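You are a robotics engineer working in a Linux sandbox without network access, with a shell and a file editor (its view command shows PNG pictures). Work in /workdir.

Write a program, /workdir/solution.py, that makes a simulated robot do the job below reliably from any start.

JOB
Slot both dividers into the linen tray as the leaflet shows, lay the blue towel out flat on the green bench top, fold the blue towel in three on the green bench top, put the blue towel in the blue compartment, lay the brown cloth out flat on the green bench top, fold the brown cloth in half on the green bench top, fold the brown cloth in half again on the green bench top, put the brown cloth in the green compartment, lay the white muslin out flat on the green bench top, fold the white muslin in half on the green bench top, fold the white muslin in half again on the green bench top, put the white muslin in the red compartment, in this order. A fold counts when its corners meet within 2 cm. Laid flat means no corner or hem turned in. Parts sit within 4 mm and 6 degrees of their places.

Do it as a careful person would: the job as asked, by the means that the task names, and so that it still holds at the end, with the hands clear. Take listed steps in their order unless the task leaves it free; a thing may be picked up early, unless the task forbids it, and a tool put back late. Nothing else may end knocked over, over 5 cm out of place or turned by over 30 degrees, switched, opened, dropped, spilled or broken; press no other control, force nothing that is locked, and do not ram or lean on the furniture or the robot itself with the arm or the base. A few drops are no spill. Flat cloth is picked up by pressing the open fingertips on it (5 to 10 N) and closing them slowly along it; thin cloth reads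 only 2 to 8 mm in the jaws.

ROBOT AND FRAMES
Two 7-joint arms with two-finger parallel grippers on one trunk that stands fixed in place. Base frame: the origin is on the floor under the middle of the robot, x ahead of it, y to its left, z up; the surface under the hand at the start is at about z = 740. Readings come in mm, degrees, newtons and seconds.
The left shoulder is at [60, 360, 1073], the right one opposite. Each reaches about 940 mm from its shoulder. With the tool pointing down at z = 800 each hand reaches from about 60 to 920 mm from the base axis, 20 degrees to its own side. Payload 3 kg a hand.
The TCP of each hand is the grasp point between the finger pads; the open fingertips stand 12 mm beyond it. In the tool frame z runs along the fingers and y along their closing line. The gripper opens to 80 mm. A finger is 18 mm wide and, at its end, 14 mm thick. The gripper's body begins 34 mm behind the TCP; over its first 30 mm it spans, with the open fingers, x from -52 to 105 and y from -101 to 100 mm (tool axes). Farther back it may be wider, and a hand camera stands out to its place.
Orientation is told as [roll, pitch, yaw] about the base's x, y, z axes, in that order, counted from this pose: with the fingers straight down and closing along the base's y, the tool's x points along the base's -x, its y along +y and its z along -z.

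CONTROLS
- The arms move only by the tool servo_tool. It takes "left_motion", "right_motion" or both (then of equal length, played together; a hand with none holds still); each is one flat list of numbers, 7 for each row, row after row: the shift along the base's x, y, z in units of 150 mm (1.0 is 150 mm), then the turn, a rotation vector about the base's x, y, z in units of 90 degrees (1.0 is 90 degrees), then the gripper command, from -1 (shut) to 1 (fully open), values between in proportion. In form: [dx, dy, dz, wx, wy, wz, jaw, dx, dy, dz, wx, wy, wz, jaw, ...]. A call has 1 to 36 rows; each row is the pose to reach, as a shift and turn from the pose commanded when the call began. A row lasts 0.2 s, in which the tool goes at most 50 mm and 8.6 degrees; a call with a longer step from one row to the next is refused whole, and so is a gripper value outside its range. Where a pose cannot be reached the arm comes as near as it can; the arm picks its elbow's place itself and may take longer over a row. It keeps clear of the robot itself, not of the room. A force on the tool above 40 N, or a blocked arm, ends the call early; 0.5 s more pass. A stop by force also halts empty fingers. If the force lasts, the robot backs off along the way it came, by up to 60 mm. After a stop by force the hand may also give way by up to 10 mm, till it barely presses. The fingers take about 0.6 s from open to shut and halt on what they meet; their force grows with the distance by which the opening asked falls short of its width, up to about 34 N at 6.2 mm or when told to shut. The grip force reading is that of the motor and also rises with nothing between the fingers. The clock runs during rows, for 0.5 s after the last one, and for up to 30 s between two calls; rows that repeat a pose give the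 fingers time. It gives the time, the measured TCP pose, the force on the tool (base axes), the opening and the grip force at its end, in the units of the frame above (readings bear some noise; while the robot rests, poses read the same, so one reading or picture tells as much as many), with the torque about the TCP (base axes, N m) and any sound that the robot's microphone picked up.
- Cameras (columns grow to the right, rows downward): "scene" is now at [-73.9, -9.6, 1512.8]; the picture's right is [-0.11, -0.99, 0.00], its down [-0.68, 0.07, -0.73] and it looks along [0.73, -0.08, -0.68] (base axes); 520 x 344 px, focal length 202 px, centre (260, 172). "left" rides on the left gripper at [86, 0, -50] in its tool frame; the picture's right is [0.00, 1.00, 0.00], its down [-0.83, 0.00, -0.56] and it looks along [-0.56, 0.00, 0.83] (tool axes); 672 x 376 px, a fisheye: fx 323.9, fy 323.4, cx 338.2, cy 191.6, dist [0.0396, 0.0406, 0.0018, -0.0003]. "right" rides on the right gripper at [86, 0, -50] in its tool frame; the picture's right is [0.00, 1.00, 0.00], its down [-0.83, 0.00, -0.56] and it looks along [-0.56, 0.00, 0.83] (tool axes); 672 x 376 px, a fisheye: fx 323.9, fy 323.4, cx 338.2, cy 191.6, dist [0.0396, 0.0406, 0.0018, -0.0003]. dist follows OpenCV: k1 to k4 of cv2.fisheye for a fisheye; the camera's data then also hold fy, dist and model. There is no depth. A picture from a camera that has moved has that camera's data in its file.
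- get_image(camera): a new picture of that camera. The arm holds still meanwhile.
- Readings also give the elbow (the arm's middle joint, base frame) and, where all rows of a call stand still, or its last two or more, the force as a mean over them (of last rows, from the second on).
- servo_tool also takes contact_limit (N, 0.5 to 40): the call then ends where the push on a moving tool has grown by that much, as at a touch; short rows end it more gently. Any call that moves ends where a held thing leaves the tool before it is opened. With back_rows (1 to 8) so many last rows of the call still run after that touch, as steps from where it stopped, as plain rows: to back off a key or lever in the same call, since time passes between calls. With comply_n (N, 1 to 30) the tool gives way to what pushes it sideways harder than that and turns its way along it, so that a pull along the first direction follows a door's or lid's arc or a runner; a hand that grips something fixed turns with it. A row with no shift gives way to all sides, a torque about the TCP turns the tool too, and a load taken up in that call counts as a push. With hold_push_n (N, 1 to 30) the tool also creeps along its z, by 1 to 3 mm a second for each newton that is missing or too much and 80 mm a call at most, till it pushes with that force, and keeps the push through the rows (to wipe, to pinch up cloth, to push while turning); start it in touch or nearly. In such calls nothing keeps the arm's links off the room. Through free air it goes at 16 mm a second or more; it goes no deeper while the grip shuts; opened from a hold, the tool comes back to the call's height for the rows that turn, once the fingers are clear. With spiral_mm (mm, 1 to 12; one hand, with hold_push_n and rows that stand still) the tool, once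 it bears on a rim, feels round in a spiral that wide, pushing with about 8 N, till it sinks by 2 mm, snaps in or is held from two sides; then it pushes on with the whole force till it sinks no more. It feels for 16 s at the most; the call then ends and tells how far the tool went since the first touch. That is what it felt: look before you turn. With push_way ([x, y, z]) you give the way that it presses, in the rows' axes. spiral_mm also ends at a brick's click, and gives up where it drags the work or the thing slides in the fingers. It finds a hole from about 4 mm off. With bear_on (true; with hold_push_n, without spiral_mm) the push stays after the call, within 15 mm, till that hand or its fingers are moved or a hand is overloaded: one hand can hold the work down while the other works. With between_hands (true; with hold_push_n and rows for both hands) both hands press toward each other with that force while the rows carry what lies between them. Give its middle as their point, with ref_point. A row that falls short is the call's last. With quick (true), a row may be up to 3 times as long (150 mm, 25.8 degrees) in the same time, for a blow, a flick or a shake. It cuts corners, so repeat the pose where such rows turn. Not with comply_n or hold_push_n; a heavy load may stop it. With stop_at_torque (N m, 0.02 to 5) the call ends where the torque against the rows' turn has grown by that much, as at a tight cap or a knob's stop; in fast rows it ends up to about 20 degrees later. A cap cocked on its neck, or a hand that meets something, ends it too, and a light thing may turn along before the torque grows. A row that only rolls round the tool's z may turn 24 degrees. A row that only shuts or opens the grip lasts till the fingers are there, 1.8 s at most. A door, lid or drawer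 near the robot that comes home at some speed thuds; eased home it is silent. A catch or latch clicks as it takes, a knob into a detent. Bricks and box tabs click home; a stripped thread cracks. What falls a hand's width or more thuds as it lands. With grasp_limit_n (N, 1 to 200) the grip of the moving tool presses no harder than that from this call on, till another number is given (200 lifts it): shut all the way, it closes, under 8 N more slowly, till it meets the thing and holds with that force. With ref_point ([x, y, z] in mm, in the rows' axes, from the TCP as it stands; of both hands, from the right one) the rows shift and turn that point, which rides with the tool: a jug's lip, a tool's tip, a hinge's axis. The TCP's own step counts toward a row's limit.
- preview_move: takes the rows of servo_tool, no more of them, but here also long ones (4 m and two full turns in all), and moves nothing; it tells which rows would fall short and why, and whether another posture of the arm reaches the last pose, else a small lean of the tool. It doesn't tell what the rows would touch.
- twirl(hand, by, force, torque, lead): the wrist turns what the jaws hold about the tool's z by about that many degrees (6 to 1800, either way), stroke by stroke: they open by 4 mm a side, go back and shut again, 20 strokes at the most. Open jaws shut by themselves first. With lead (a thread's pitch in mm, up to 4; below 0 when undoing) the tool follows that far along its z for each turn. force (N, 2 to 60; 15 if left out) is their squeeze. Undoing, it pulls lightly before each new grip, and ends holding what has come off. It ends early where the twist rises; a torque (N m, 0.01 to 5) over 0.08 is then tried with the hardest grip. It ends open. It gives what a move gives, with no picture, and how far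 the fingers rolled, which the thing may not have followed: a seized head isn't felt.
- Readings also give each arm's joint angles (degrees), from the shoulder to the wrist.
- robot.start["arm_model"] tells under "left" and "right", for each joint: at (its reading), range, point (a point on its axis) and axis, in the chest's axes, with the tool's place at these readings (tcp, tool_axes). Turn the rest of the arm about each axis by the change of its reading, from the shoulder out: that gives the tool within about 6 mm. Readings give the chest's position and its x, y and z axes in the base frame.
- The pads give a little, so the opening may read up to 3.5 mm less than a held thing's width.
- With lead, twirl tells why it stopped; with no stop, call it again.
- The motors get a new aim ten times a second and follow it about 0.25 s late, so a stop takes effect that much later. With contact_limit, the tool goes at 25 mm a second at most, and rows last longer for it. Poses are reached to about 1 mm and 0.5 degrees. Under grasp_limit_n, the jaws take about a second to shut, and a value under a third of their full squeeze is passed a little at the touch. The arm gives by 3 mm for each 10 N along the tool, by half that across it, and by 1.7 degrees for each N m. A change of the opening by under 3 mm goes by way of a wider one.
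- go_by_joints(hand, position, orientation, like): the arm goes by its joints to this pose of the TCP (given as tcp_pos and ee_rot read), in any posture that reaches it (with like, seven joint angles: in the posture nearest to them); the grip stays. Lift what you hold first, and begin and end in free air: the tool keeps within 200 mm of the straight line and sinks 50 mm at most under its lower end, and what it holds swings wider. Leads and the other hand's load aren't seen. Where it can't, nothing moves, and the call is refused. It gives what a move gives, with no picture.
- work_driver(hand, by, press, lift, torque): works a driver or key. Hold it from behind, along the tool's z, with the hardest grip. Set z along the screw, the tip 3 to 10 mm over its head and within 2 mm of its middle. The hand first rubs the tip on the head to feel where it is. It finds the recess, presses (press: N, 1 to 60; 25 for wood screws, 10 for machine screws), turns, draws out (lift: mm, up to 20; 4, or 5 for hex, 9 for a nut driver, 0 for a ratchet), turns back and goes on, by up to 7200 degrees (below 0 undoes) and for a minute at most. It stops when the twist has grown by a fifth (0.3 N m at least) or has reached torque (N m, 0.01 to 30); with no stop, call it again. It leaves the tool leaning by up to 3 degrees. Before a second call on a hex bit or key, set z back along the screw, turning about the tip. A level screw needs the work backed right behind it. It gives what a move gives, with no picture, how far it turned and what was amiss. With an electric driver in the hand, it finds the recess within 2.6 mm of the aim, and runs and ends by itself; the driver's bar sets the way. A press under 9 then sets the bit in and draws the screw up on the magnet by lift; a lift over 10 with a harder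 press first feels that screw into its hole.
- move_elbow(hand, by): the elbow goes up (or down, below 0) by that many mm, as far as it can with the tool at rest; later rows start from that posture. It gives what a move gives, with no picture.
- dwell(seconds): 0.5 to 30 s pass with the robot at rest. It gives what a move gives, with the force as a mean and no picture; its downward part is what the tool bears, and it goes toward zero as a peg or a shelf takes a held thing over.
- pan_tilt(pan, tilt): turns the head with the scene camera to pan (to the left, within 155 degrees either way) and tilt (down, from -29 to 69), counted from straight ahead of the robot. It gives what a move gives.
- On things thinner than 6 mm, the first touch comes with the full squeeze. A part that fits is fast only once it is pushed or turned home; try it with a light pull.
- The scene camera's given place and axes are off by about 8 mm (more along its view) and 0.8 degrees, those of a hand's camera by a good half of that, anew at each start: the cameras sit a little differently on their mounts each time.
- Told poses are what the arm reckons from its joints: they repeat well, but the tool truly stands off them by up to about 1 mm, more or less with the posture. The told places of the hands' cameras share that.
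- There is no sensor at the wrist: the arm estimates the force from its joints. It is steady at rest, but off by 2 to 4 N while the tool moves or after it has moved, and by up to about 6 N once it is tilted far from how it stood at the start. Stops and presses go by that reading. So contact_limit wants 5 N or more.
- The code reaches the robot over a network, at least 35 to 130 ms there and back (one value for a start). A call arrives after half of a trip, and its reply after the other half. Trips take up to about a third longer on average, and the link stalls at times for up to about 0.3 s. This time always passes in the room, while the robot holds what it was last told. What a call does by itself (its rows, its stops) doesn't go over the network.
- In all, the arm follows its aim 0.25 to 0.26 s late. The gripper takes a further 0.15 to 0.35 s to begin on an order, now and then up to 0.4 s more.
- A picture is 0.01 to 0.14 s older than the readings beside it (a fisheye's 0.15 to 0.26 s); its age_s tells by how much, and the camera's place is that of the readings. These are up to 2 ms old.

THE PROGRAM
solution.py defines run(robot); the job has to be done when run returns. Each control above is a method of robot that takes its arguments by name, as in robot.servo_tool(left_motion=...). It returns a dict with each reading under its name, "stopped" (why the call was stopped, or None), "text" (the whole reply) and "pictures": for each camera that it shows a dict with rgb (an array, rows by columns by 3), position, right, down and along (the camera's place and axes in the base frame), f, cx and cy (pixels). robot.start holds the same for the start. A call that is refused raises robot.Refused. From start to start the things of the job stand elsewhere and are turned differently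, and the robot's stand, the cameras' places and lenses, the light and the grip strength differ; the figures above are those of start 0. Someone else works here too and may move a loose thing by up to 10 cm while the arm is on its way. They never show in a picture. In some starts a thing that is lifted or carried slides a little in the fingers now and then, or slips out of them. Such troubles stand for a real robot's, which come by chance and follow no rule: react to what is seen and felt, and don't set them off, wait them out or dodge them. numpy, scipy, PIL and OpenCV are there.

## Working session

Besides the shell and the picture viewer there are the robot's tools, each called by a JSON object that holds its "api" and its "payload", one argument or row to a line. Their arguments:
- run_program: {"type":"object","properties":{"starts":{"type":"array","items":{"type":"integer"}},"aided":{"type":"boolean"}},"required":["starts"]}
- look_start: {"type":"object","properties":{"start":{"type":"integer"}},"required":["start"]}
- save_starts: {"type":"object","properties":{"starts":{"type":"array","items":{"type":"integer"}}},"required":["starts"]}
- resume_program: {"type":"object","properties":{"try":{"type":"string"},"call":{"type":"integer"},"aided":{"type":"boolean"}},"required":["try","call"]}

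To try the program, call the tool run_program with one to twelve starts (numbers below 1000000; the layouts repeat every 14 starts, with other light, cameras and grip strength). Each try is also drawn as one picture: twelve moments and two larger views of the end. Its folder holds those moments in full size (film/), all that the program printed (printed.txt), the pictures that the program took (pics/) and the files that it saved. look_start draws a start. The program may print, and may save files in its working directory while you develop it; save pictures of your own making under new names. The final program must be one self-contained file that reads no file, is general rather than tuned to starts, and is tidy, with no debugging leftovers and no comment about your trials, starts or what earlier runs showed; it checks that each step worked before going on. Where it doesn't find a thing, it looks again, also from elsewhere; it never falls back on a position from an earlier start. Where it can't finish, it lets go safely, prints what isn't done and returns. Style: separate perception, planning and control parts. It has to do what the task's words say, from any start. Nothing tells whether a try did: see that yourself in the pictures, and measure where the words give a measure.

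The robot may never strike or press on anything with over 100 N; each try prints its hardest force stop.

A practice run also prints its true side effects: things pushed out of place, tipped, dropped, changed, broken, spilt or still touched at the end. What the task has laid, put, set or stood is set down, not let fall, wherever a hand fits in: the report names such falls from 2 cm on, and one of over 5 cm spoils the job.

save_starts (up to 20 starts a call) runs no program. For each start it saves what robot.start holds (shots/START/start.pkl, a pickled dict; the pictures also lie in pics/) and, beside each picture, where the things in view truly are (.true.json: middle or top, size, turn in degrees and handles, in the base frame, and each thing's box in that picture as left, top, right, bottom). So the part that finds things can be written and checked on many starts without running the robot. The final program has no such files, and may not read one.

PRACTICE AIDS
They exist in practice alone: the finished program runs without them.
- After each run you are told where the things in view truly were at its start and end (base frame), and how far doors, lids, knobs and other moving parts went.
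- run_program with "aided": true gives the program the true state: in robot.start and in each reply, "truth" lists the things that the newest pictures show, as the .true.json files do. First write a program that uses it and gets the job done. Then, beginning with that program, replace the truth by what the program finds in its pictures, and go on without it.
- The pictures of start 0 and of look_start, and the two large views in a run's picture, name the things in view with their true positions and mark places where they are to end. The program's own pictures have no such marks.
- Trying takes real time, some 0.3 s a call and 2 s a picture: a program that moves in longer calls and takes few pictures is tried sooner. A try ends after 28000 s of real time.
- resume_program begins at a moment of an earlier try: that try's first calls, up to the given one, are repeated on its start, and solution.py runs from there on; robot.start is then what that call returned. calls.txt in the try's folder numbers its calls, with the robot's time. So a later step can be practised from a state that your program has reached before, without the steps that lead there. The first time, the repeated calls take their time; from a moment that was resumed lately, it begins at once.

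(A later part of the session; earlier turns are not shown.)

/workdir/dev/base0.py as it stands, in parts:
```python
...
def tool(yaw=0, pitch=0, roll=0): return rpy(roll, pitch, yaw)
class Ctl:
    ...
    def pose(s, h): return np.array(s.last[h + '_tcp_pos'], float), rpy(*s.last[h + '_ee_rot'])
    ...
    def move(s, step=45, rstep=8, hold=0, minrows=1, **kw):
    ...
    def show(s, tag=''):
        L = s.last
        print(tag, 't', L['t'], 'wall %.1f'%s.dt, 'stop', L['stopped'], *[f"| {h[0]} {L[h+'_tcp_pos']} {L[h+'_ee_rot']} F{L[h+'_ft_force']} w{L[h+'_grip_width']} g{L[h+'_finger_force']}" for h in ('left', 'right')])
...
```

```bash
cd /workdir; ls runs/002_start0 runs/002_start0/pics; cat runs/002_start0/calls.txt | cut -c1-200; cat > dev/mont.py <<'EOF'
import sys
from PIL import Image, ImageDraw
# usage: mont.py out cols scale files...
out,cols,sc=sys.argv[1],int(sys.argv[2]),float(sys.argv[3])
fs=sys.argv[4:]
ims=[Image.open(f).convert('RGB') for f in fs]
w=int(max(i.width for i in ims)*sc); h=int(max(i.height for i in ims)*sc)
W=Image.new('RGB',(cols*w,((len(ims)+cols-1)//cols)*h))
for k,im in enumerate(ims):
    im=im.resize((int(im.width*sc),int(im.height*sc)),Image.LANCZOS)
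    ImageDraw.Draw(im).text((2,2),fs[k].split('/')[-1][:-4],fill=(255,255,0))
    W.paste(im,((k%cols)*w,(k//cols)*h))
W.save(out)
EOF
python3 dev/mont.py v/a.png 2 1.1 runs/002_start0/pics/*_{right,left}.png; ls runs/002_start0/pics/*_{right,left}.png
```

```text
runs/002_start0:
calls.txt
film
film.png
pics
printed.txt
solution.py

runs/002_start0/pics:
000_left.json
000_left.png
000_right.json
000_right.png
000_scene.json
000_scene.png
002_right.json
002_right.png
003_left.json
003_left.png
005_right.json
005_right.png
008_right.json
008_right.png
011_right.json
011_right.png
013_right.json
013_right.png
015_right.json
015_right.png
018_right.json
018_right.png
020_right.json
020_right.png
023_right.json
023_right.png
024_scene.json
024_scene.png
1 2.8 s servo_tool
2 2.8 s get_image
3 2.9 s get_image
4 5.0 s servo_tool
5 5.0 s get_image
6 7.5 s servo_tool
7 7.6 s get_image
8 10.7 s servo_tool
9 10.7 s get_image
10 13.7 s servo_tool
11 13.7 s get_image
12 15.0 s servo_tool
13 15.1 s get_image
14 18.0 s servo_tool
15 18.1 s get_image
16 23.0 s servo_tool
17 23.0 s get_image
18 25.8 s servo_tool
19 25.8 s get_image
20 25.9 s get_image
runs/002_start0/pics/000_left.png
runs/002_start0/pics/000_right.png
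runs/002_start0/pics/002_right.png
runs/002_start0/pics/003_left.png
runs/002_start0/pics/005_right.png
runs/002_start0/pics/008_right.png
runs/002_start0/pics/011_right.png
runs/002_start0/pics/013_right.png
runs/002_start0/pics/015_right.png
runs/002_start0/pics/018_right.png
runs/002_start0/pics/020_right.png
runs/002_start0/pics/023_right.png
```

View /workdir/v/a.png

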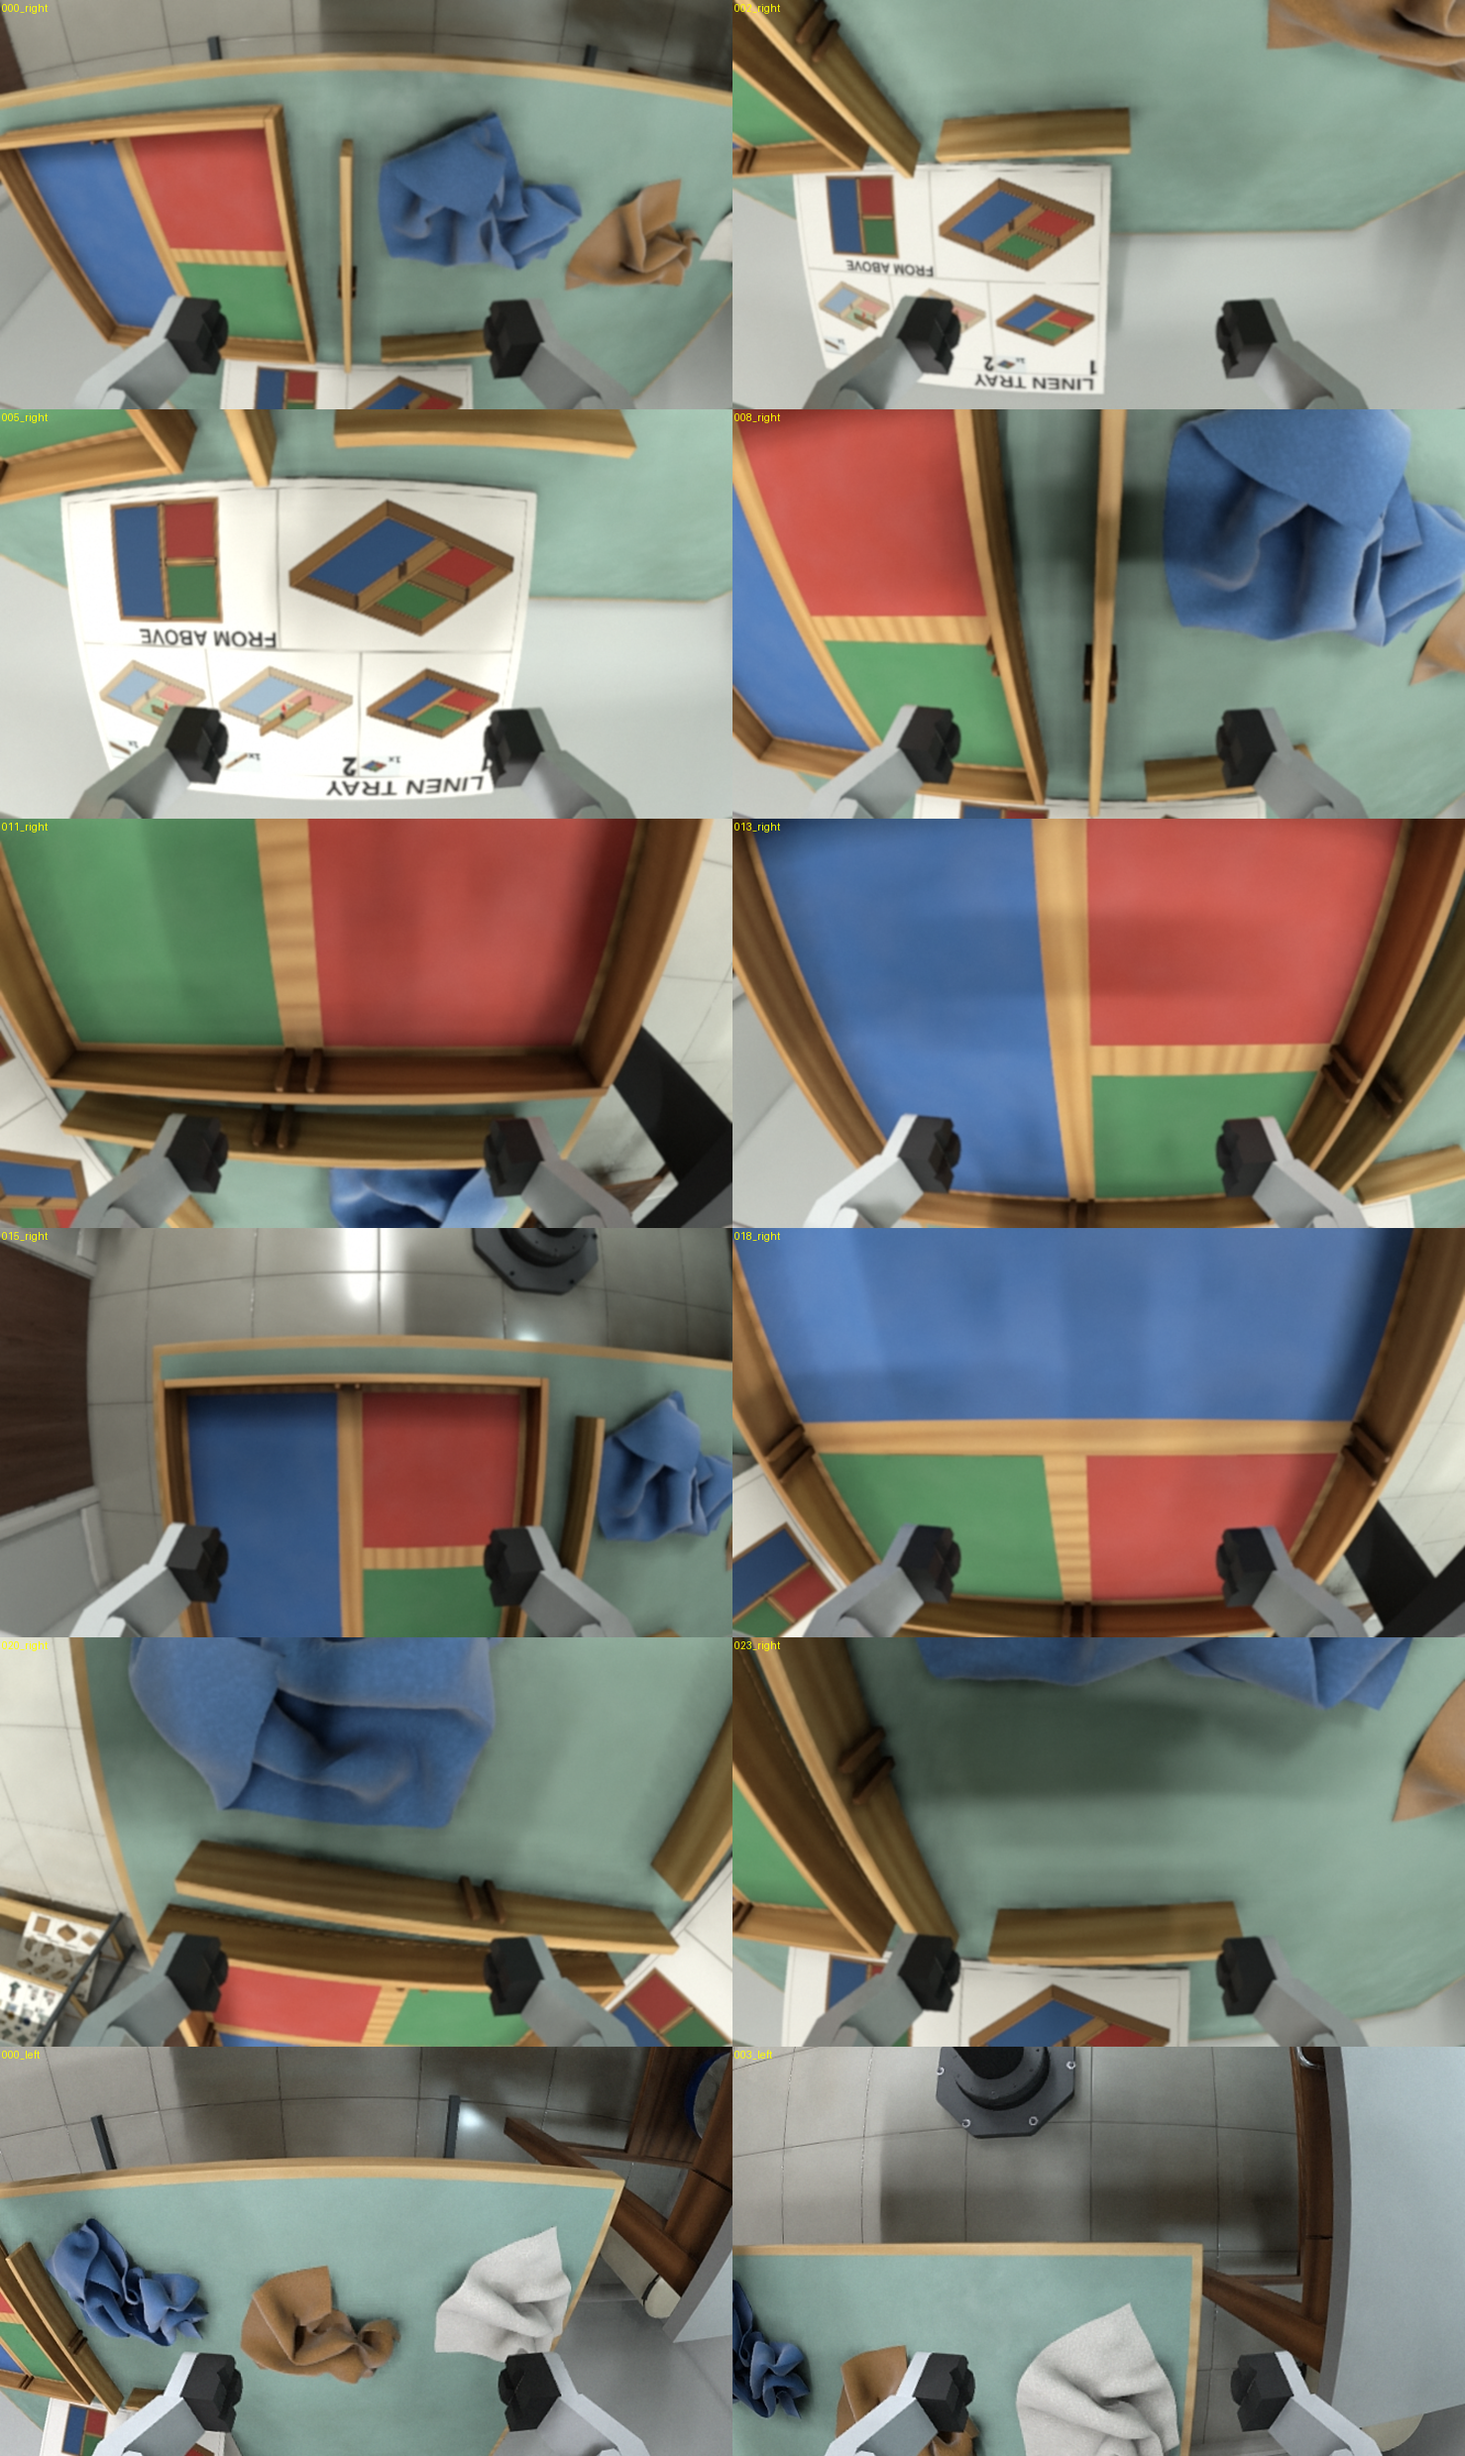

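```bash
cd /workdir && cat >> dev/base0.py <<'EOF'
TZ=740.0
def truth(c,name):
    for t in c.truth_all.values():
        if t['name']==name: return t
def upd(c,r):
    if not hasattr(c,'truth_all'): c.truth_all={}
    tr=r.get('truth')
    if tr is None: return
    for t in (tr['things'] if isinstance(tr,dict) else tr): c.truth_all[t['name']]=t
def snap(c,cam,name=None):
    r=c.r.get_image(camera=cam); upd(c,r)
    if name:
        t=truth(c,name); print('   ',cam,name,np.array(t['own_corners']).astype(int).tolist(),t['lies_open'],t['top_z'])
    return r['pictures'][cam]
def look_at(campos,target,yaw_hint=None):
    """tool pose so that camera at campos looks at target, picture right horizontal"""
    a=np.array(target,float)-campos; a/=np.linalg.norm(a)
    if yaw_hint is None: yaw_hint=np.degrees(np.arctan2(a[1],a[0]))
    r=np.array([-np.sin(np.radians(yaw_hint)),np.cos(np.radians(yaw_hint)),0]); r-=a*(a@r); r/=np.linalg.norm(r)
    d=np.cross(a,r)
    C=np.array([[0,1,0],[-0.8266,0,-0.5628],[-0.5628,0,0.8266]]).T
    R=np.stack([r,d,a],1)@C.T
    R=Rot.from_matrix(R).as_matrix()
    return np.array(campos,float)-R@np.array([86,0,-50.]),R
def pinch(c,h,xy,yaw,op=40,push=7,rows=8,pitch=0):
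    R=tool(yaw,pitch)
    c.move(**{h:([xy[0],xy[1],TZ+80],R,op)})
    c.move(**{h:([xy[0],xy[1],TZ+16],R,op)},step=25); c.show('down')
    c.move(**{h:(None,None,op)},minrows=4,hold_push_n=push); c.show('push')
    c.move(**{h:(None,None,0)},minrows=rows,hold=2,hold_push_n=push); c.show('shut')
EOF
cat dev/base0.py > solution.py; cat >> solution.py <<'EOF'
def run(robot):
    c = Ctl(robot); upd(c,robot.start); print(type(robot.start['truth']))
    name='brown cloth'
    t=truth(c,name); K=np.array(t['own_corners']); ce=np.array(t['centre'])
    k=np.argmax([np.linalg.norm(p[:2]-ce[:2])-3*(p[2]-741)-max(0,np.hypot(p[0]-60,p[1]-360)-770)*5 for p in K])
    d=ce[:2]-K[k,:2]; d/=np.linalg.norm(d)
    yaw=(np.degrees(np.arctan2(d[1],d[0]))-90+90)%180-90
    print(K[k],yaw)
    c.move(right=look_at(np.array([600,-220,930.]),[K[k,0],K[k,1],740]))
    snap(c,'right',name)
    pinch(c,'left',K[k,:2]+d*15,yaw,op=50)
    snap(c,'left',name); snap(c,'right')
    p=c.cmd['left'][0]
    c.move(left=(p+[0,0,60],)); c.show('lift'); snap(c,'left',name); snap(c,'right')
    c.move(left=([680,80,1230],),right=look_at(np.array([480,-260,1020.]),[680,80,1000]),step=30); c.show('hang')
    robot.dwell(seconds=1)
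    snap(c,'right',name); snap(c,'scene')
    c.move(left=(None,tool(yaw+(70 if yaw<0 else -70)))); snap(c,'right',name)
    c.move(left=([760,-20,1130],),step=30)
    c.move(left=([640,330,770],),step=30); c.show('laid')
    c.move(left=(None,None,60),hold=2)
    c.move(left=([500,330,1000],tool(0)),right=look_at(np.array([650,100,1130.]),[680,100,740],0)); snap(c,'right',name)
    robot.get_image(camera='scene')
EOF
```

```text
(no output)
```

{"api": "run_program", "payload": {
  "starts": [0,3,6],
  "aided": true
}}

```text
start 0: the program ran to its end; ended at 32 s after 23 calls; force stops 0; side effects: none; picture: runs/003_start0/film.png
truly, at the start (base frame, mm): long divider middle [783.0, -336.0, 761.0], turned -92.0 degrees; short divider middle [917.0, -207.0, 761.0], turned 4.0 degrees; blue towel middle [682.0, -182.0, 758.0], its own corners [[754.0, -91.0, 752.0], [655.0, -137.0, 741.0], [665.0, -208.0, 794.0], [711.0, -249.0, 741.0]], 24% lying open; green bench top top [913.0, -195.0, 740.0], turned -90.0 degrees; blue compartment top [756.0, -666.0, 746.0], turned -90.0 degrees; brown cloth middle [751.0, 73.0, 757.0], its own corners [[823.0, 69.0, 741.0], [734.0, 164.0, 767.0], [641.0, 83.0, 741.0], [829.0, -28.0, 741.0]], 35% lying open; green compartment top [847.0, -483.0, 746.0], turned -90.0 degrees; white muslin middle [728.0, 319.0, 756.0], its own corners [[786.0, 326.0, 741.0], [716.0, 360.0, 741.0], [587.0, 330.0, 741.0], [787.0, 220.0, 741.0]], 38% lying open; red compartment top [664.0, -483.0, 746.0], turned -90.0 degrees; linen tray middle [756.0, -575.0, 760.0], turned -90.0 degrees; gift box left front ear middle [623.0, -359.0, 581.0], turned to -0.0 degrees (shut 90.0, open 0.0); gift box left side middle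 [623.0, -257.0, 581.0], turned to 0.0 degrees (shut 90.0, open 0.0)
truly, at the end (base frame, mm): long divider middle [783.0, -336.0, 761.0], turned -92.0 degrees; short divider middle [917.0, -207.0, 761.0], turned 4.0 degrees; blue towel middle [682.0, -182.0, 758.0], its own corners [[754.0, -91.0, 752.0], [655.0, -137.0, 741.0], [665.0, -208.0, 794.0], [711.0, -249.0, 741.0]], 24% lying open; green bench top top [913.0, -195.0, 740.0], turned -90.0 degrees; brown cloth middle [634.0, 173.0, 751.0], its own corners [[593.0, 37.0, 741.0], [721.0, 216.0, 741.0], [632.0, 327.0, 747.0], [658.0, 195.0, 741.0]], 39% lying open; green compartment top [847.0, -483.0, 746.0], turned -90.0 degrees; white muslin middle [728.0, 319.0, 755.0], its own corners [[786.0, 326.0, 741.0], [717.0, 360.0, 741.0], [580.0, 326.0, 742.0], [789.0, 221.0, 741.0]], 39% lying open; red compartment top [664.0, -483.0, 746.0], turned -90.0 degrees
truly, parts that move: gift box left front ear turns from 90 (shut) to 0 (open) degrees: -0 at the start, -0 to -0 on the way, -0 at the end; gift box left side turns from 90 (shut) to 0 (open) degrees: 0 at the start, 0 to 0 on the way, 0 at the end; gift box left back ear turns from 90 (shut) to 0 (open) degrees: 0 at the start, 0 to 0 on the way, 0 at the end; gift box left lid wing turns from 90 (shut) to 0 (open) degrees: 0 at the start, 0 to 0 on the way, 0 at the end
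<class 'list'>
[641.  83. 741.] 84.80557109226521
    right brown cloth [[823, 69, 741], [734, 164, 767], [641, 83, 741], [829, -28, 741]] 0.35 804.0
down t 6.7 wall 1.8 stop None | l [656.2, 82.2, 756.7] [-0.1, -0.1, 84.9] F[-0.8, 0.4, 0.2] w49.9 g0.0 | r [613.3, -122.0, 918.9] [0.2, -23.8, 82.1] F[-0.6, 0.5, -2.1] w80.0 g0.0
push t 8.0 wall 2.3 stop None | l [657.2, 81.3, 753.7] [-0.7, 0.0, 84.9] F[-2.2, 1.4, 8.2] w49.9 g0.0 | r [613.2, -122.0, 919.0] [0.2, -23.8, 82.0] F[-0.9, 0.5, -2.6] w80.0 g0.1
shut t 12.4 wall 7.2 stop None | l [657.0, 81.1, 753.9] [-0.3, -0.1, 85.1] F[0.0, -0.8, 7.4] w1.6 g34.1 | r [613.3, -122.0, 919.0] [0.2, -23.8, 82.0] F[-0.8, 0.4, -2.8] w80.0 g0.2
    left brown cloth [[823, 69, 741], [734, 167, 767], [656, 79, 743], [828, -29, 741]] 0.36 800.0
lift t 13.6 wall 2.4 stop None | l [655.9, 82.1, 811.0] [0.1, -0.3, 85.1] F[-1.5, -0.1, -0.1] w1.6 g34.1 | r [613.3, -122.0, 918.9] [0.2, -23.8, 82.1] F[-1.6, 0.8, -2.0] w80.0 g0.0
    left brown cloth [[824, 68, 741], [735, 168, 767], [655, 80, 800], [820, -37, 741]] 0.35 811.0
hang t 17.1 wall 7.5 stop None | l [679.0, 80.3, 1226.9] [0.1, -0.2, 85.1] F[-0.1, -0.2, -0.3] w1.6 g33.3 | r [526.5, -181.2, 1057.9] [-0.1, -53.0, 59.5] F[0.4, 1.6, -1.3] w80.0 g0.1
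    right brown cloth [[754, 31, 862], [600, 95, 981], [678, 78, 1215], [658, 25, 981]] 0.12 1226.0
    right brown cloth [[598, 48, 862], [693, 141, 979], [677, 80, 1216], [646, 114, 983]] 0.11 1227.0
laid t 26.9 wall 13.2 stop None | l [639.9, 330.0, 770.2] [0.1, 0.0, 14.6] F[-0.2, -1.0, 0.2] w1.6 g34.1 | r [526.7, -181.1, 1058.0] [-0.1, -53.0, 59.5] F[0.4, 0.5, -2.1] w80.0 g0.1
    right brown cloth [[593, 37, 741], [721, 216, 741], [632, 327, 747], [658, 195, 741]] 0.39 781.0

start 3: the program ran to its end; ended at 43 s after 23 calls; force stops 0; side effects: none; picture: runs/003_start3/film.png
truly, at the start (base frame, mm): long divider middle [763.0, -334.0, 761.0], turned -87.0 degrees; short divider middle [890.0, -216.0, 761.0], turned 27.0 degrees; blue towel middle [686.0, -165.0, 759.0], its own corners [[763.0, -83.0, 742.0], [663.0, -123.0, 741.0], [628.0, -143.0, 768.0], [775.0, -251.0, 741.0]], 24% lying open; green bench top top [913.0, -195.0, 740.0], turned -90.0 degrees; blue compartment top [756.0, -666.0, 746.0], turned -90.0 degrees; brown cloth middle [796.0, 91.0, 755.0], its own corners [[876.0, 143.0, 741.0], [755.0, 180.0, 768.0], [690.0, 69.0, 741.0], [893.0, -3.0, 742.0]], 38% lying open; green compartment top [847.0, -483.0, 746.0], turned -90.0 degrees; white muslin middle [714.0, 287.0, 755.0], its own corners [[792.0, 309.0, 741.0], [724.0, 347.0, 749.0], [572.0, 301.0, 741.0], [772.0, 172.0, 741.0]], 40% lying open; red compartment top [664.0, -483.0, 746.0], turned -90.0 degrees; linen tray middle [756.0, -575.0, 760.0], turned -90.0 degrees
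truly, at the end (base frame, mm): long divider middle [763.0, -334.0, 761.0], turned -87.0 degrees; short divider middle [890.0, -216.0, 761.0], turned 27.0 degrees; blue towel middle [686.0, -165.0, 759.0], its own corners [[763.0, -83.0, 742.0], [663.0, -123.0, 741.0], [628.0, -143.0, 768.0], [775.0, -251.0, 741.0]], 24% lying open; green bench top top [913.0, -195.0, 740.0], turned -90.0 degrees; brown cloth middle [793.0, 91.0, 755.0], its own corners [[876.0, 144.0, 741.0], [755.0, 180.0, 768.0], [681.0, 63.0, 741.0], [894.0, -3.0, 742.0]], 41% lying open; green compartment top [847.0, -483.0, 746.0], turned -90.0 degrees; white muslin middle [713.0, 286.0, 754.0], its own corners [[792.0, 309.0, 741.0], [724.0, 347.0, 749.0], [565.0, 297.0, 741.0], [772.0, 172.0, 741.0]], 41% lying open; red compartment top [664.0, -483.0, 746.0], turned -90.0 degrees
truly, parts that move: gift box left back ear turns from 90 (shut) to 0 (open) degrees: 0 at the start, 0 to 0 on the way, 0 at the end; gift box left lid wing turns from 90 (shut) to 0 (open) degrees: 0 at the start, 0 to 0 on the way, 0 at the end; gift box left side turns from 90 (shut) to 0 (open) degrees: 0 at the start, 0 to 0 on the way, 0 at the end; gift box left front ear turns from 90 (shut) to 0 (open) degrees: -0 at the start, -0 to -0 on the way, -0 at the end
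<class 'list'>
[690.  69. 741.] -78.27488798483492
    right brown cloth [[876, 143, 741], [755, 180, 768], [690, 69, 741], [893, -3, 742]] 0.38 788.0
down t 7.9 wall 2.4 stop None | l [704.5, 71.7, 755.7] [-0.1, 0.1, -78.3] F[0.2, 1.0, 0.0] w49.9 g0.1 | r [629.7, -125.3, 918.6] [-0.1, -23.8, 72.6] F[-1.6, -1.5, -0.2] w80.0 g0.1
push t 9.3 wall 2.1 stop None | l [706.1, 71.2, 753.0] [0.4, -0.1, -78.3] F[-1.6, 0.9, 7.9] w49.9 g0.0 | r [629.6, -125.3, 918.7] [-0.1, -23.8, 72.7] F[-1.4, -1.3, -0.5] w80.0 g0.0
shut t 23.3 wall 24.7 stop None | l [706.1, 71.4, 753.2] [0.1, -0.3, -78.3] F[-1.8, 0.0, 6.7] w6.2 g4.0 | r [629.6, -125.3, 918.7] [-0.1, -23.8, 72.7] F[-1.0, -1.6, -0.6] w80.0 g0.1
    left brown cloth [[876, 144, 741], [755, 179, 768], [704, 71, 741], [894, -3, 742]] 0.39 788.0
lift t 24.8 wall 2.4 stop stopped in row 2 (left hand): the held thing left the tool; the commanded pose is now the measured one | l [704.1, 71.6, 806.4] [0.1, -0.3, -78.4] F[-1.5, 0.2, -0.1] w0.0 g25.0 | r [629.7, -125.1, 918.5] [-0.1, -23.8, 72.7] F[-0.8, -1.6, -0.6] w80.0 g0.0
    left brown cloth [[876, 144, 741], [755, 180, 768], [681, 63, 741], [894, -3, 742]] 0.41 788.0
hang t 28.6 wall 3.3 stop None | l [680.3, 80.1, 1229.3] [0.1, -0.3, -78.4] F[-1.6, 0.5, 0.5] w0.0 g24.6 | r [527.2, -180.7, 1058.0] [0.0, -53.1, 59.5] F[-1.8, -0.5, -1.2] w80.0 g0.1
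    right brown cloth [[876, 144, 741], [755, 180, 768], [681, 63, 741], [894, -3, 742]] 0.41 788.0
    right brown cloth [[876, 144, 741], [755, 180, 768], [681, 63, 741], [894, -3, 742]] 0.41 788.0
laid t 38.6 wall 4.2 stop None | l [639.7, 330.3, 770.3] [-0.1, 0.0, -8.3] F[-0.2, 0.3, -1.0] w0.0 g25.3 | r [526.9, -180.7, 1058.2] [0.0, -53.1, 59.6] F[-1.3, 0.0, -0.7] w80.0 g0.0
    right brown cloth [[876, 144, 741], [755, 180, 768], [681, 63, 741], [894, -3, 742]] 0.41 788.0

start 6: the program ran to its end; ended at 43 s after 23 calls; force stops 0; side effects: none; picture: runs/003_start6/film.png
truly, at the start (base frame, mm): long divider middle [764.0, -382.0, 761.0], turned -92.0 degrees; short divider middle [856.0, -245.0, 761.0], turned 2.0 degrees; blue towel middle [674.0, -221.0, 760.0], its own corners [[748.0, -128.0, 741.0], [649.0, -179.0, 741.0], [621.0, -246.0, 788.0], [773.0, -281.0, 741.0]], 25% lying open; green bench top top [913.0, -245.0, 740.0], turned -90.0 degrees; blue compartment top [756.0, -716.0, 746.0], turned -90.0 degrees; brown cloth middle [731.0, 2.0, 755.0], its own corners [[795.0, 43.0, 741.0], [662.0, 82.0, 762.0], [634.0, 1.0, 741.0], [830.0, -86.0, 741.0]], 36% lying open; green compartment top [847.0, -533.0, 746.0], turned -90.0 degrees; white muslin middle [729.0, 286.0, 755.0], its own corners [[780.0, 300.0, 741.0], [715.0, 338.0, 741.0], [590.0, 276.0, 741.0], [794.0, 214.0, 741.0]], 31% lying open; red compartment top [664.0, -533.0, 746.0], turned -90.0 degrees
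truly, at the end (base frame, mm): long divider middle [764.0, -382.0, 761.0], turned -92.0 degrees; short divider middle [856.0, -245.0, 761.0], turned 2.0 degrees; blue towel middle [674.0, -221.0, 760.0], its own corners [[748.0, -128.0, 741.0], [649.0, -179.0, 741.0], [621.0, -246.0, 788.0], [773.0, -281.0, 741.0]], 25% lying open; green bench top top [913.0, -245.0, 740.0], turned -90.0 degrees; brown cloth middle [727.0, 4.0, 754.0], its own corners [[795.0, 43.0, 741.0], [660.0, 96.0, 759.0], [627.0, 4.0, 741.0], [830.0, -86.0, 741.0]], 39% lying open; green compartment top [847.0, -533.0, 746.0], turned -90.0 degrees; white muslin middle [729.0, 286.0, 755.0], its own corners [[780.0, 300.0, 741.0], [715.0, 338.0, 741.0], [590.0, 276.0, 741.0], [794.0, 214.0, 741.0]], 31% lying open
truly, parts that move: gift box left lid wing turns from 90 (shut) to 0 (open) degrees: 0 at the start, 0 to 0 on the way, 0 at the end; gift box left back ear turns from 90 (shut) to 0 (open) degrees: 0 at the start, 0 to 0 on the way, 0 at the end; gift box left side turns from 90 (shut) to 0 (open) degrees: 0 at the start, 0 to 0 on the way, 0 at the end; gift box left front ear turns from 90 (shut) to 0 (open) degrees: -0 at the start, -0 to -0 on the way, -0 at the end
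<class 'list'>
[634.   1. 741.] -89.40934278535333
    right brown cloth [[795, 43, 741], [662, 82, 762], [634, 1, 741], [830, -86, 741]] 0.36 790.0
down t 7.1 wall 1.7 stop None | l [649.0, 1.1, 756.3] [0.0, 0.2, -89.3] F[1.0, -0.5, 0.0] w50.1 g0.0 | r [614.5, -124.9, 904.5] [-0.1, -15.2, 81.4] F[3.1, 3.8, 0.9] w80.1 g0.1
push t 8.5 wall 2.2 stop None | l [650.3, 0.6, 753.9] [0.5, 0.0, -89.3] F[-1.5, 0.0, 6.8] w49.8 g0.1 | r [614.5, -124.9, 904.5] [-0.1, -15.2, 81.4] F[1.5, 5.1, 0.8] w80.1 g0.1
shut t 21.3 wall 20.9 stop None | l [649.9, 0.3, 755.0] [0.2, -0.2, -89.3] F[-1.7, -0.5, 6.9] w6.9 g6.7 | r [614.5, -124.9, 904.5] [-0.1, -15.2, 81.4] F[0.0, 1.7, 0.0] w80.1 g0.0
    left brown cloth [[795, 43, 741], [660, 96, 760], [644, 3, 741], [830, -86, 741]] 0.38 790.0
lift t 22.7 wall 2.5 stop stopped in row 2 (left hand): the held thing left the tool; the commanded pose is now the measured one | l [649.5, 1.0, 798.8] [0.3, -0.3, -89.3] F[0.4, -1.7, -0.6] w0.0 g25.1 | r [614.2, -124.9, 904.8] [-0.2, -15.2, 81.4] F[0.0, 3.1, 1.4] w80.1 g0.0
    left brown cloth [[795, 43, 741], [660, 96, 759], [627, 4, 741], [830, -86, 741]] 0.39 790.0
hang t 26.5 wall 3.5 stop None | l [680.1, 80.7, 1227.3] [0.2, -0.3, -89.3] F[-0.4, -0.1, -0.6] w0.0 g25.2 | r [526.6, -180.9, 1057.5] [-0.5, -52.6, 59.8] F[5.5, 3.1, 0.7] w80.1 g0.0
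    right brown cloth [[795, 43, 741], [660, 96, 759], [627, 4, 741], [830, -86, 741]] 0.39 790.0
    right brown cloth [[795, 43, 741], [660, 96, 759], [627, 4, 741], [830, -86, 741]] 0.39 790.0
laid t 37.0 wall 3.9 stop None | l [640.0, 330.7, 769.7] [-0.1, -0.1, -19.4] F[0.6, -1.4, 0.1] w0.0 g25.0 | r [526.7, -180.8, 1058.1] [-0.6, -52.6, 59.9] F[3.9, 2.5, 0.1] w80.1 g0.1
    right brown cloth [[795, 43, 741], [660, 96, 759], [627, 4, 741], [830, -86, 741]] 0.39 790.0
```

```bash
cd /workdir; ls runs
```

```text
002_start0
003_start0
003_start3
003_start6
```

```bash
cd /workdir; ls runs/003_start0/pics/*.png | xargs -n1 basename | tr '\n' ' '; python3 dev/mont.py v/a.png 3 0.75 $(ls runs/003_start0/pics/*.png | grep -v 000_ | head -9) $(ls runs/003_start3/pics/*.png | grep -v 000_ | head -3)
```

```text
000_left.png 000_right.png 000_scene.png 002_right.png 009_left.png 010_right.png 012_left.png 013_right.png 017_right.png 018_scene.png 020_right.png 026_right.png 027_scene.png 
```

View /workdir/v/a.png

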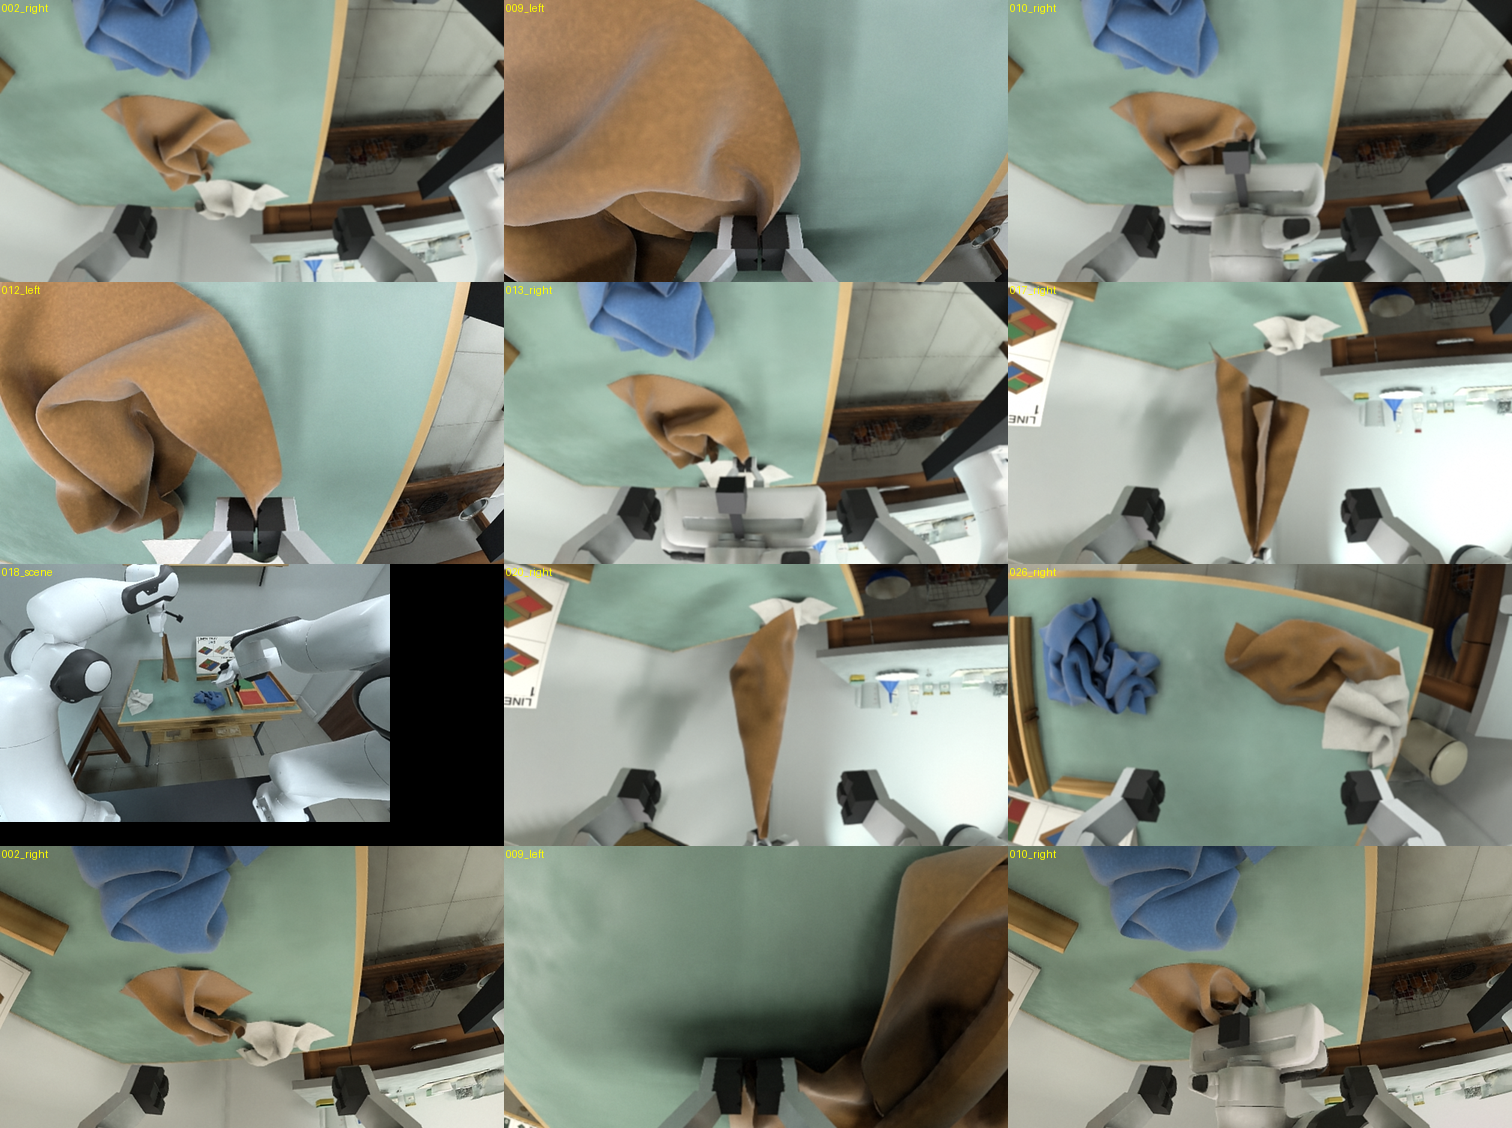

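```bash
cd /workdir && cat >> dev/base0.py <<'EOF'
import builtins
_log=open('log.txt','w')
def print(*a,**k):
    builtins.print(*a,file=_log,**k); _log.flush()
def sh(c,h,tag):
    L=c.last
    print(f"  {tag:8s} t{L['t']:.1f} z{L[h+'_tcp_pos'][2]} F{L[h+'_ft_force']} w{L[h+'_grip_width']} g{L[h+'_finger_force']} {(L['stopped'] or '')[:60]}")
EOF
cat dev/base0.py > solution.py; cat >> solution.py <<'EOF'
def run(robot):
    c = Ctl(robot); upd(c,robot.start); h='left'
    c.move(right=([450,-400,1000],tool()))
    for trial,(name,mode) in enumerate([('brown cloth','a'),('white muslin','b'),('brown cloth','c'),('white muslin','d'),('brown cloth','e'),('white muslin','f')]):
        snap(c,'left')
        t=truth(c,name); K=np.array(t['own_corners']); ce=np.array(t['centre'])
        k=np.argmax([np.linalg.norm(p[:2]-ce[:2])-3*(p[2]-741)-max(0,np.hypot(p[0]-60,p[1]-360)-770)*5 for p in K])
        d=ce[:2]-K[k,:2]; d/=np.linalg.norm(d)
        yaw=(np.degrees(np.arctan2(d[1],d[0]))-90+40)%180-40
        xy=K[k,:2]+d*15; op=50; R=tool(yaw)
        print(name,mode,K[k],round(yaw))
        c.move(left=([xy[0],xy[1],TZ+80],R,op))
        c.move(left=([xy[0],xy[1],TZ+16],R,op),step=25)
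        push={'a':7,'b':5,'c':4,'d':7,'e':7,'f':3}[mode]
        c.move(left=(None,None,op),minrows=4,hold_push_n=push); sh(c,h,'push')
        if mode in 'ab':
            c.move(left=(None,None,0),minrows=1,hold=4,hold_push_n=push); sh(c,h,'shut')
        elif mode in 'cf':
            for w in (35,20,10,0):
                c.move(left=(None,None,w)); sh(c,h,f'w{w}')
        elif mode=='d':
            c.move(left=(None,None,0),hold=2); sh(c,h,'shut')
        elif mode=='e':
            c.move(left=(None,None,0),minrows=8,hold=2,hold_push_n=push); sh(c,h,'shut')
        p=c.pose(h)[0]
        c.move(left=(p+[0,0,1.5],None,0),hold=3); sh(c,h,'+1.5')
        c.move(left=(p+[0,0,3],None,0),hold=3); sh(c,h,'+3')
        c.move(left=(p+[0,0,50],None,0),step=20); sh(c,h,'lift')
        snap(c,'left'); print('   corner',truth(c,name)['own_corners'][k], c.last['left_tcp_pos'])
        c.move(left=(p+[0,0,5],None,0),step=20)
        c.move(left=(None,None,op))
        c.move(left=([560,200,960],tool(0),op))
EOF
```

```text
(no output)
```

{"api": "run_program", "payload": {
  "starts": [0,3,6],
  "aided": true
}}

```text
start 0: the program ran to its end; ended at 139 s after 79 calls; force stops 0; side effects: none; picture: runs/004_start0/film.png
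truly, at the start (base frame, mm): long divider middle [783.0, -336.0, 761.0], turned -92.0 degrees; short divider middle [917.0, -207.0, 761.0], turned 4.0 degrees; blue towel middle [682.0, -182.0, 758.0], its own corners [[754.0, -91.0, 752.0], [655.0, -137.0, 741.0], [665.0, -208.0, 794.0], [711.0, -249.0, 741.0]], 24% lying open; green bench top top [913.0, -195.0, 740.0], turned -90.0 degrees; blue compartment top [756.0, -666.0, 746.0], turned -90.0 degrees; brown cloth middle [751.0, 73.0, 757.0], its own corners [[823.0, 69.0, 741.0], [734.0, 164.0, 767.0], [641.0, 83.0, 741.0], [829.0, -28.0, 741.0]], 35% lying open; green compartment top [847.0, -483.0, 746.0], turned -90.0 degrees; white muslin middle [728.0, 319.0, 756.0], its own corners [[786.0, 326.0, 741.0], [716.0, 360.0, 741.0], [587.0, 330.0, 741.0], [787.0, 220.0, 741.0]], 38% lying open; red compartment top [664.0, -483.0, 746.0], turned -90.0 degrees; linen tray middle [756.0, -575.0, 760.0], turned -90.0 degrees; gift box left front ear middle [623.0, -359.0, 581.0], turned to -0.0 degrees (shut 90.0, open 0.0); gift box left side middle [623.0, -257.0, 581.0], turned to 0.0 degrees (shut 90.0, open 0.0)
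truly, at the end (base frame, mm): long divider middle [783.0, -336.0, 761.0], turned -92.0 degrees; short divider middle [917.0, -207.0, 761.0], turned 4.0 degrees; blue towel middle [682.0, -182.0, 758.0], its own corners [[754.0, -91.0, 752.0], [655.0, -137.0, 741.0], [665.0, -208.0, 794.0], [711.0, -249.0, 741.0]], 24% lying open; green bench top top [913.0, -195.0, 740.0], turned -90.0 degrees; brown cloth middle [741.0, 72.0, 755.0], its own corners [[828.0, 73.0, 741.0], [734.0, 170.0, 771.0], [636.0, 88.0, 741.0], [815.0, -41.0, 742.0]], 40% lying open; green compartment top [847.0, -483.0, 746.0], turned -90.0 degrees; white muslin middle [695.0, 316.0, 751.0], its own corners [[787.0, 328.0, 741.0], [672.0, 364.0, 741.0], [550.0, 343.0, 741.0], [740.0, 190.0, 741.0]], 46% lying open; red compartment top [664.0, -483.0, 746.0], turned -90.0 degrees; linen tray middle [756.0, -575.0, 760.0], turned -90.0 degrees
truly, parts that move: gift box left front ear turns from 90 (shut) to 0 (open) degrees: -0 at the start, -0 to -0 on the way, -0 at the end; gift box left side turns from 90 (shut) to 0 (open) degrees: 0 at the start, 0 to 0 on the way, 0 at the end; gift box left lid wing turns from 90 (shut) to 0 (open) degrees: 0 at the start, 0 to 0 on the way, 0 at the end; gift box left back ear turns from 90 (shut) to 0 (open) degrees: 0 at the start, 0 to 0 on the way, 0 at the end

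start 3: the program ran to its end; ended at 131 s after 79 calls; force stops 0; side effects: none; picture: runs/004_start3/film.png
truly, at the start (base frame, mm): long divider middle [763.0, -334.0, 761.0], turned -87.0 degrees; short divider middle [890.0, -216.0, 761.0], turned 27.0 degrees; blue towel middle [686.0, -165.0, 759.0], its own corners [[763.0, -83.0, 742.0], [663.0, -123.0, 741.0], [628.0, -143.0, 768.0], [775.0, -251.0, 741.0]], 24% lying open; green bench top top [913.0, -195.0, 740.0], turned -90.0 degrees; blue compartment top [756.0, -666.0, 746.0], turned -90.0 degrees; brown cloth middle [796.0, 91.0, 755.0], its own corners [[876.0, 143.0, 741.0], [755.0, 180.0, 768.0], [690.0, 69.0, 741.0], [893.0, -3.0, 742.0]], 38% lying open; green compartment top [847.0, -483.0, 746.0], turned -90.0 degrees; white muslin middle [714.0, 287.0, 755.0], its own corners [[792.0, 309.0, 741.0], [724.0, 347.0, 749.0], [572.0, 301.0, 741.0], [772.0, 172.0, 741.0]], 40% lying open; red compartment top [664.0, -483.0, 746.0], turned -90.0 degrees; linen tray middle [756.0, -575.0, 760.0], turned -90.0 degrees
truly, at the end (base frame, mm): long divider middle [763.0, -334.0, 761.0], turned -87.0 degrees; short divider middle [890.0, -216.0, 761.0], turned 27.0 degrees; blue towel middle [686.0, -165.0, 759.0], its own corners [[763.0, -83.0, 742.0], [663.0, -123.0, 741.0], [628.0, -143.0, 768.0], [775.0, -251.0, 741.0]], 24% lying open; green bench top top [913.0, -195.0, 740.0], turned -90.0 degrees; blue compartment top [756.0, -666.0, 746.0], turned -90.0 degrees; brown cloth middle [783.0, 91.0, 754.0], its own corners [[875.0, 147.0, 741.0], [759.0, 181.0, 770.0], [670.0, 65.0, 741.0], [886.0, -9.0, 742.0]], 43% lying open; green compartment top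 [847.0, -483.0, 746.0], turned -90.0 degrees; white muslin middle [681.0, 290.0, 751.0], its own corners [[787.0, 318.0, 741.0], [705.0, 354.0, 744.0], [523.0, 298.0, 739.0], [744.0, 165.0, 740.0]], 47% lying open; red compartment top [664.0, -483.0, 746.0], turned -90.0 degrees; linen tray middle [756.0, -575.0, 760.0], turned -90.0 degrees
truly, parts that move: gift box left lid wing turns from 90 (shut) to 0 (open) degrees: 0 at the start, 0 to 0 on the way, 0 at the end; gift box left back ear turns from 90 (shut) to 0 (open) degrees: 0 at the start, 0 to 0 on the way, 0 at the end; gift box left side turns from 90 (shut) to 0 (open) degrees: 0 at the start, 0 to 0 on the way, 0 at the end

start 6: the program ran to its end; ended at 133 s after 79 calls; force stops 0; side effects: none; picture: runs/004_start6/film.png
truly, at the start (base frame, mm): long divider middle [764.0, -382.0, 761.0], turned -92.0 degrees; short divider middle [856.0, -245.0, 761.0], turned 2.0 degrees; blue towel middle [674.0, -221.0, 760.0], its own corners [[748.0, -128.0, 741.0], [649.0, -179.0, 741.0], [621.0, -246.0, 788.0], [773.0, -281.0, 741.0]], 25% lying open; green bench top top [913.0, -245.0, 740.0], turned -90.0 degrees; blue compartment top [756.0, -716.0, 746.0], turned -90.0 degrees; brown cloth middle [731.0, 2.0, 755.0], its own corners [[795.0, 43.0, 741.0], [662.0, 82.0, 762.0], [634.0, 1.0, 741.0], [830.0, -86.0, 741.0]], 36% lying open; green compartment top [847.0, -533.0, 746.0], turned -90.0 degrees; white muslin middle [729.0, 286.0, 755.0], its own corners [[780.0, 300.0, 741.0], [715.0, 338.0, 741.0], [590.0, 276.0, 741.0], [794.0, 214.0, 741.0]], 31% lying open; red compartment top [664.0, -533.0, 746.0], turned -90.0 degrees
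truly, at the end (base frame, mm): long divider middle [764.0, -382.0, 761.0], turned -92.0 degrees; short divider middle [856.0, -245.0, 761.0], turned 2.0 degrees; blue towel middle [674.0, -221.0, 760.0], its own corners [[748.0, -128.0, 741.0], [649.0, -179.0, 741.0], [621.0, -246.0, 788.0], [773.0, -281.0, 741.0]], 25% lying open; green bench top top [913.0, -245.0, 740.0], turned -90.0 degrees; blue compartment top [756.0, -716.0, 746.0], turned -90.0 degrees; brown cloth middle [719.0, 7.0, 753.0], its own corners [[795.0, 44.0, 741.0], [656.0, 121.0, 742.0], [626.0, 27.0, 741.0], [812.0, -100.0, 741.0]], 42% lying open; green compartment top [847.0, -533.0, 746.0], turned -90.0 degrees; white muslin middle [691.0, 285.0, 752.0], its own corners [[779.0, 301.0, 741.0], [691.0, 340.0, 741.0], [540.0, 290.0, 741.0], [761.0, 206.0, 741.0]], 39% lying open; red compartment top [664.0, -533.0, 746.0], turned -90.0 degrees
truly, parts that move: gift box left lid wing turns from 90 (shut) to 0 (open) degrees: 0 at the start, 0 to 0 on the way, 0 at the end; gift box left back ear turns from 90 (shut) to 0 (open) degrees: 0 at the start, 0 to 0 on the way, 0 at the end; gift box left side turns from 90 (shut) to 0 (open) degrees: 0 at the start, 0 to 0 on the way, 0 at the end; gift box left front ear turns from 90 (shut) to 0 (open) degrees: -0 at the start, -0 to -0 on the way, -0 at the end
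```

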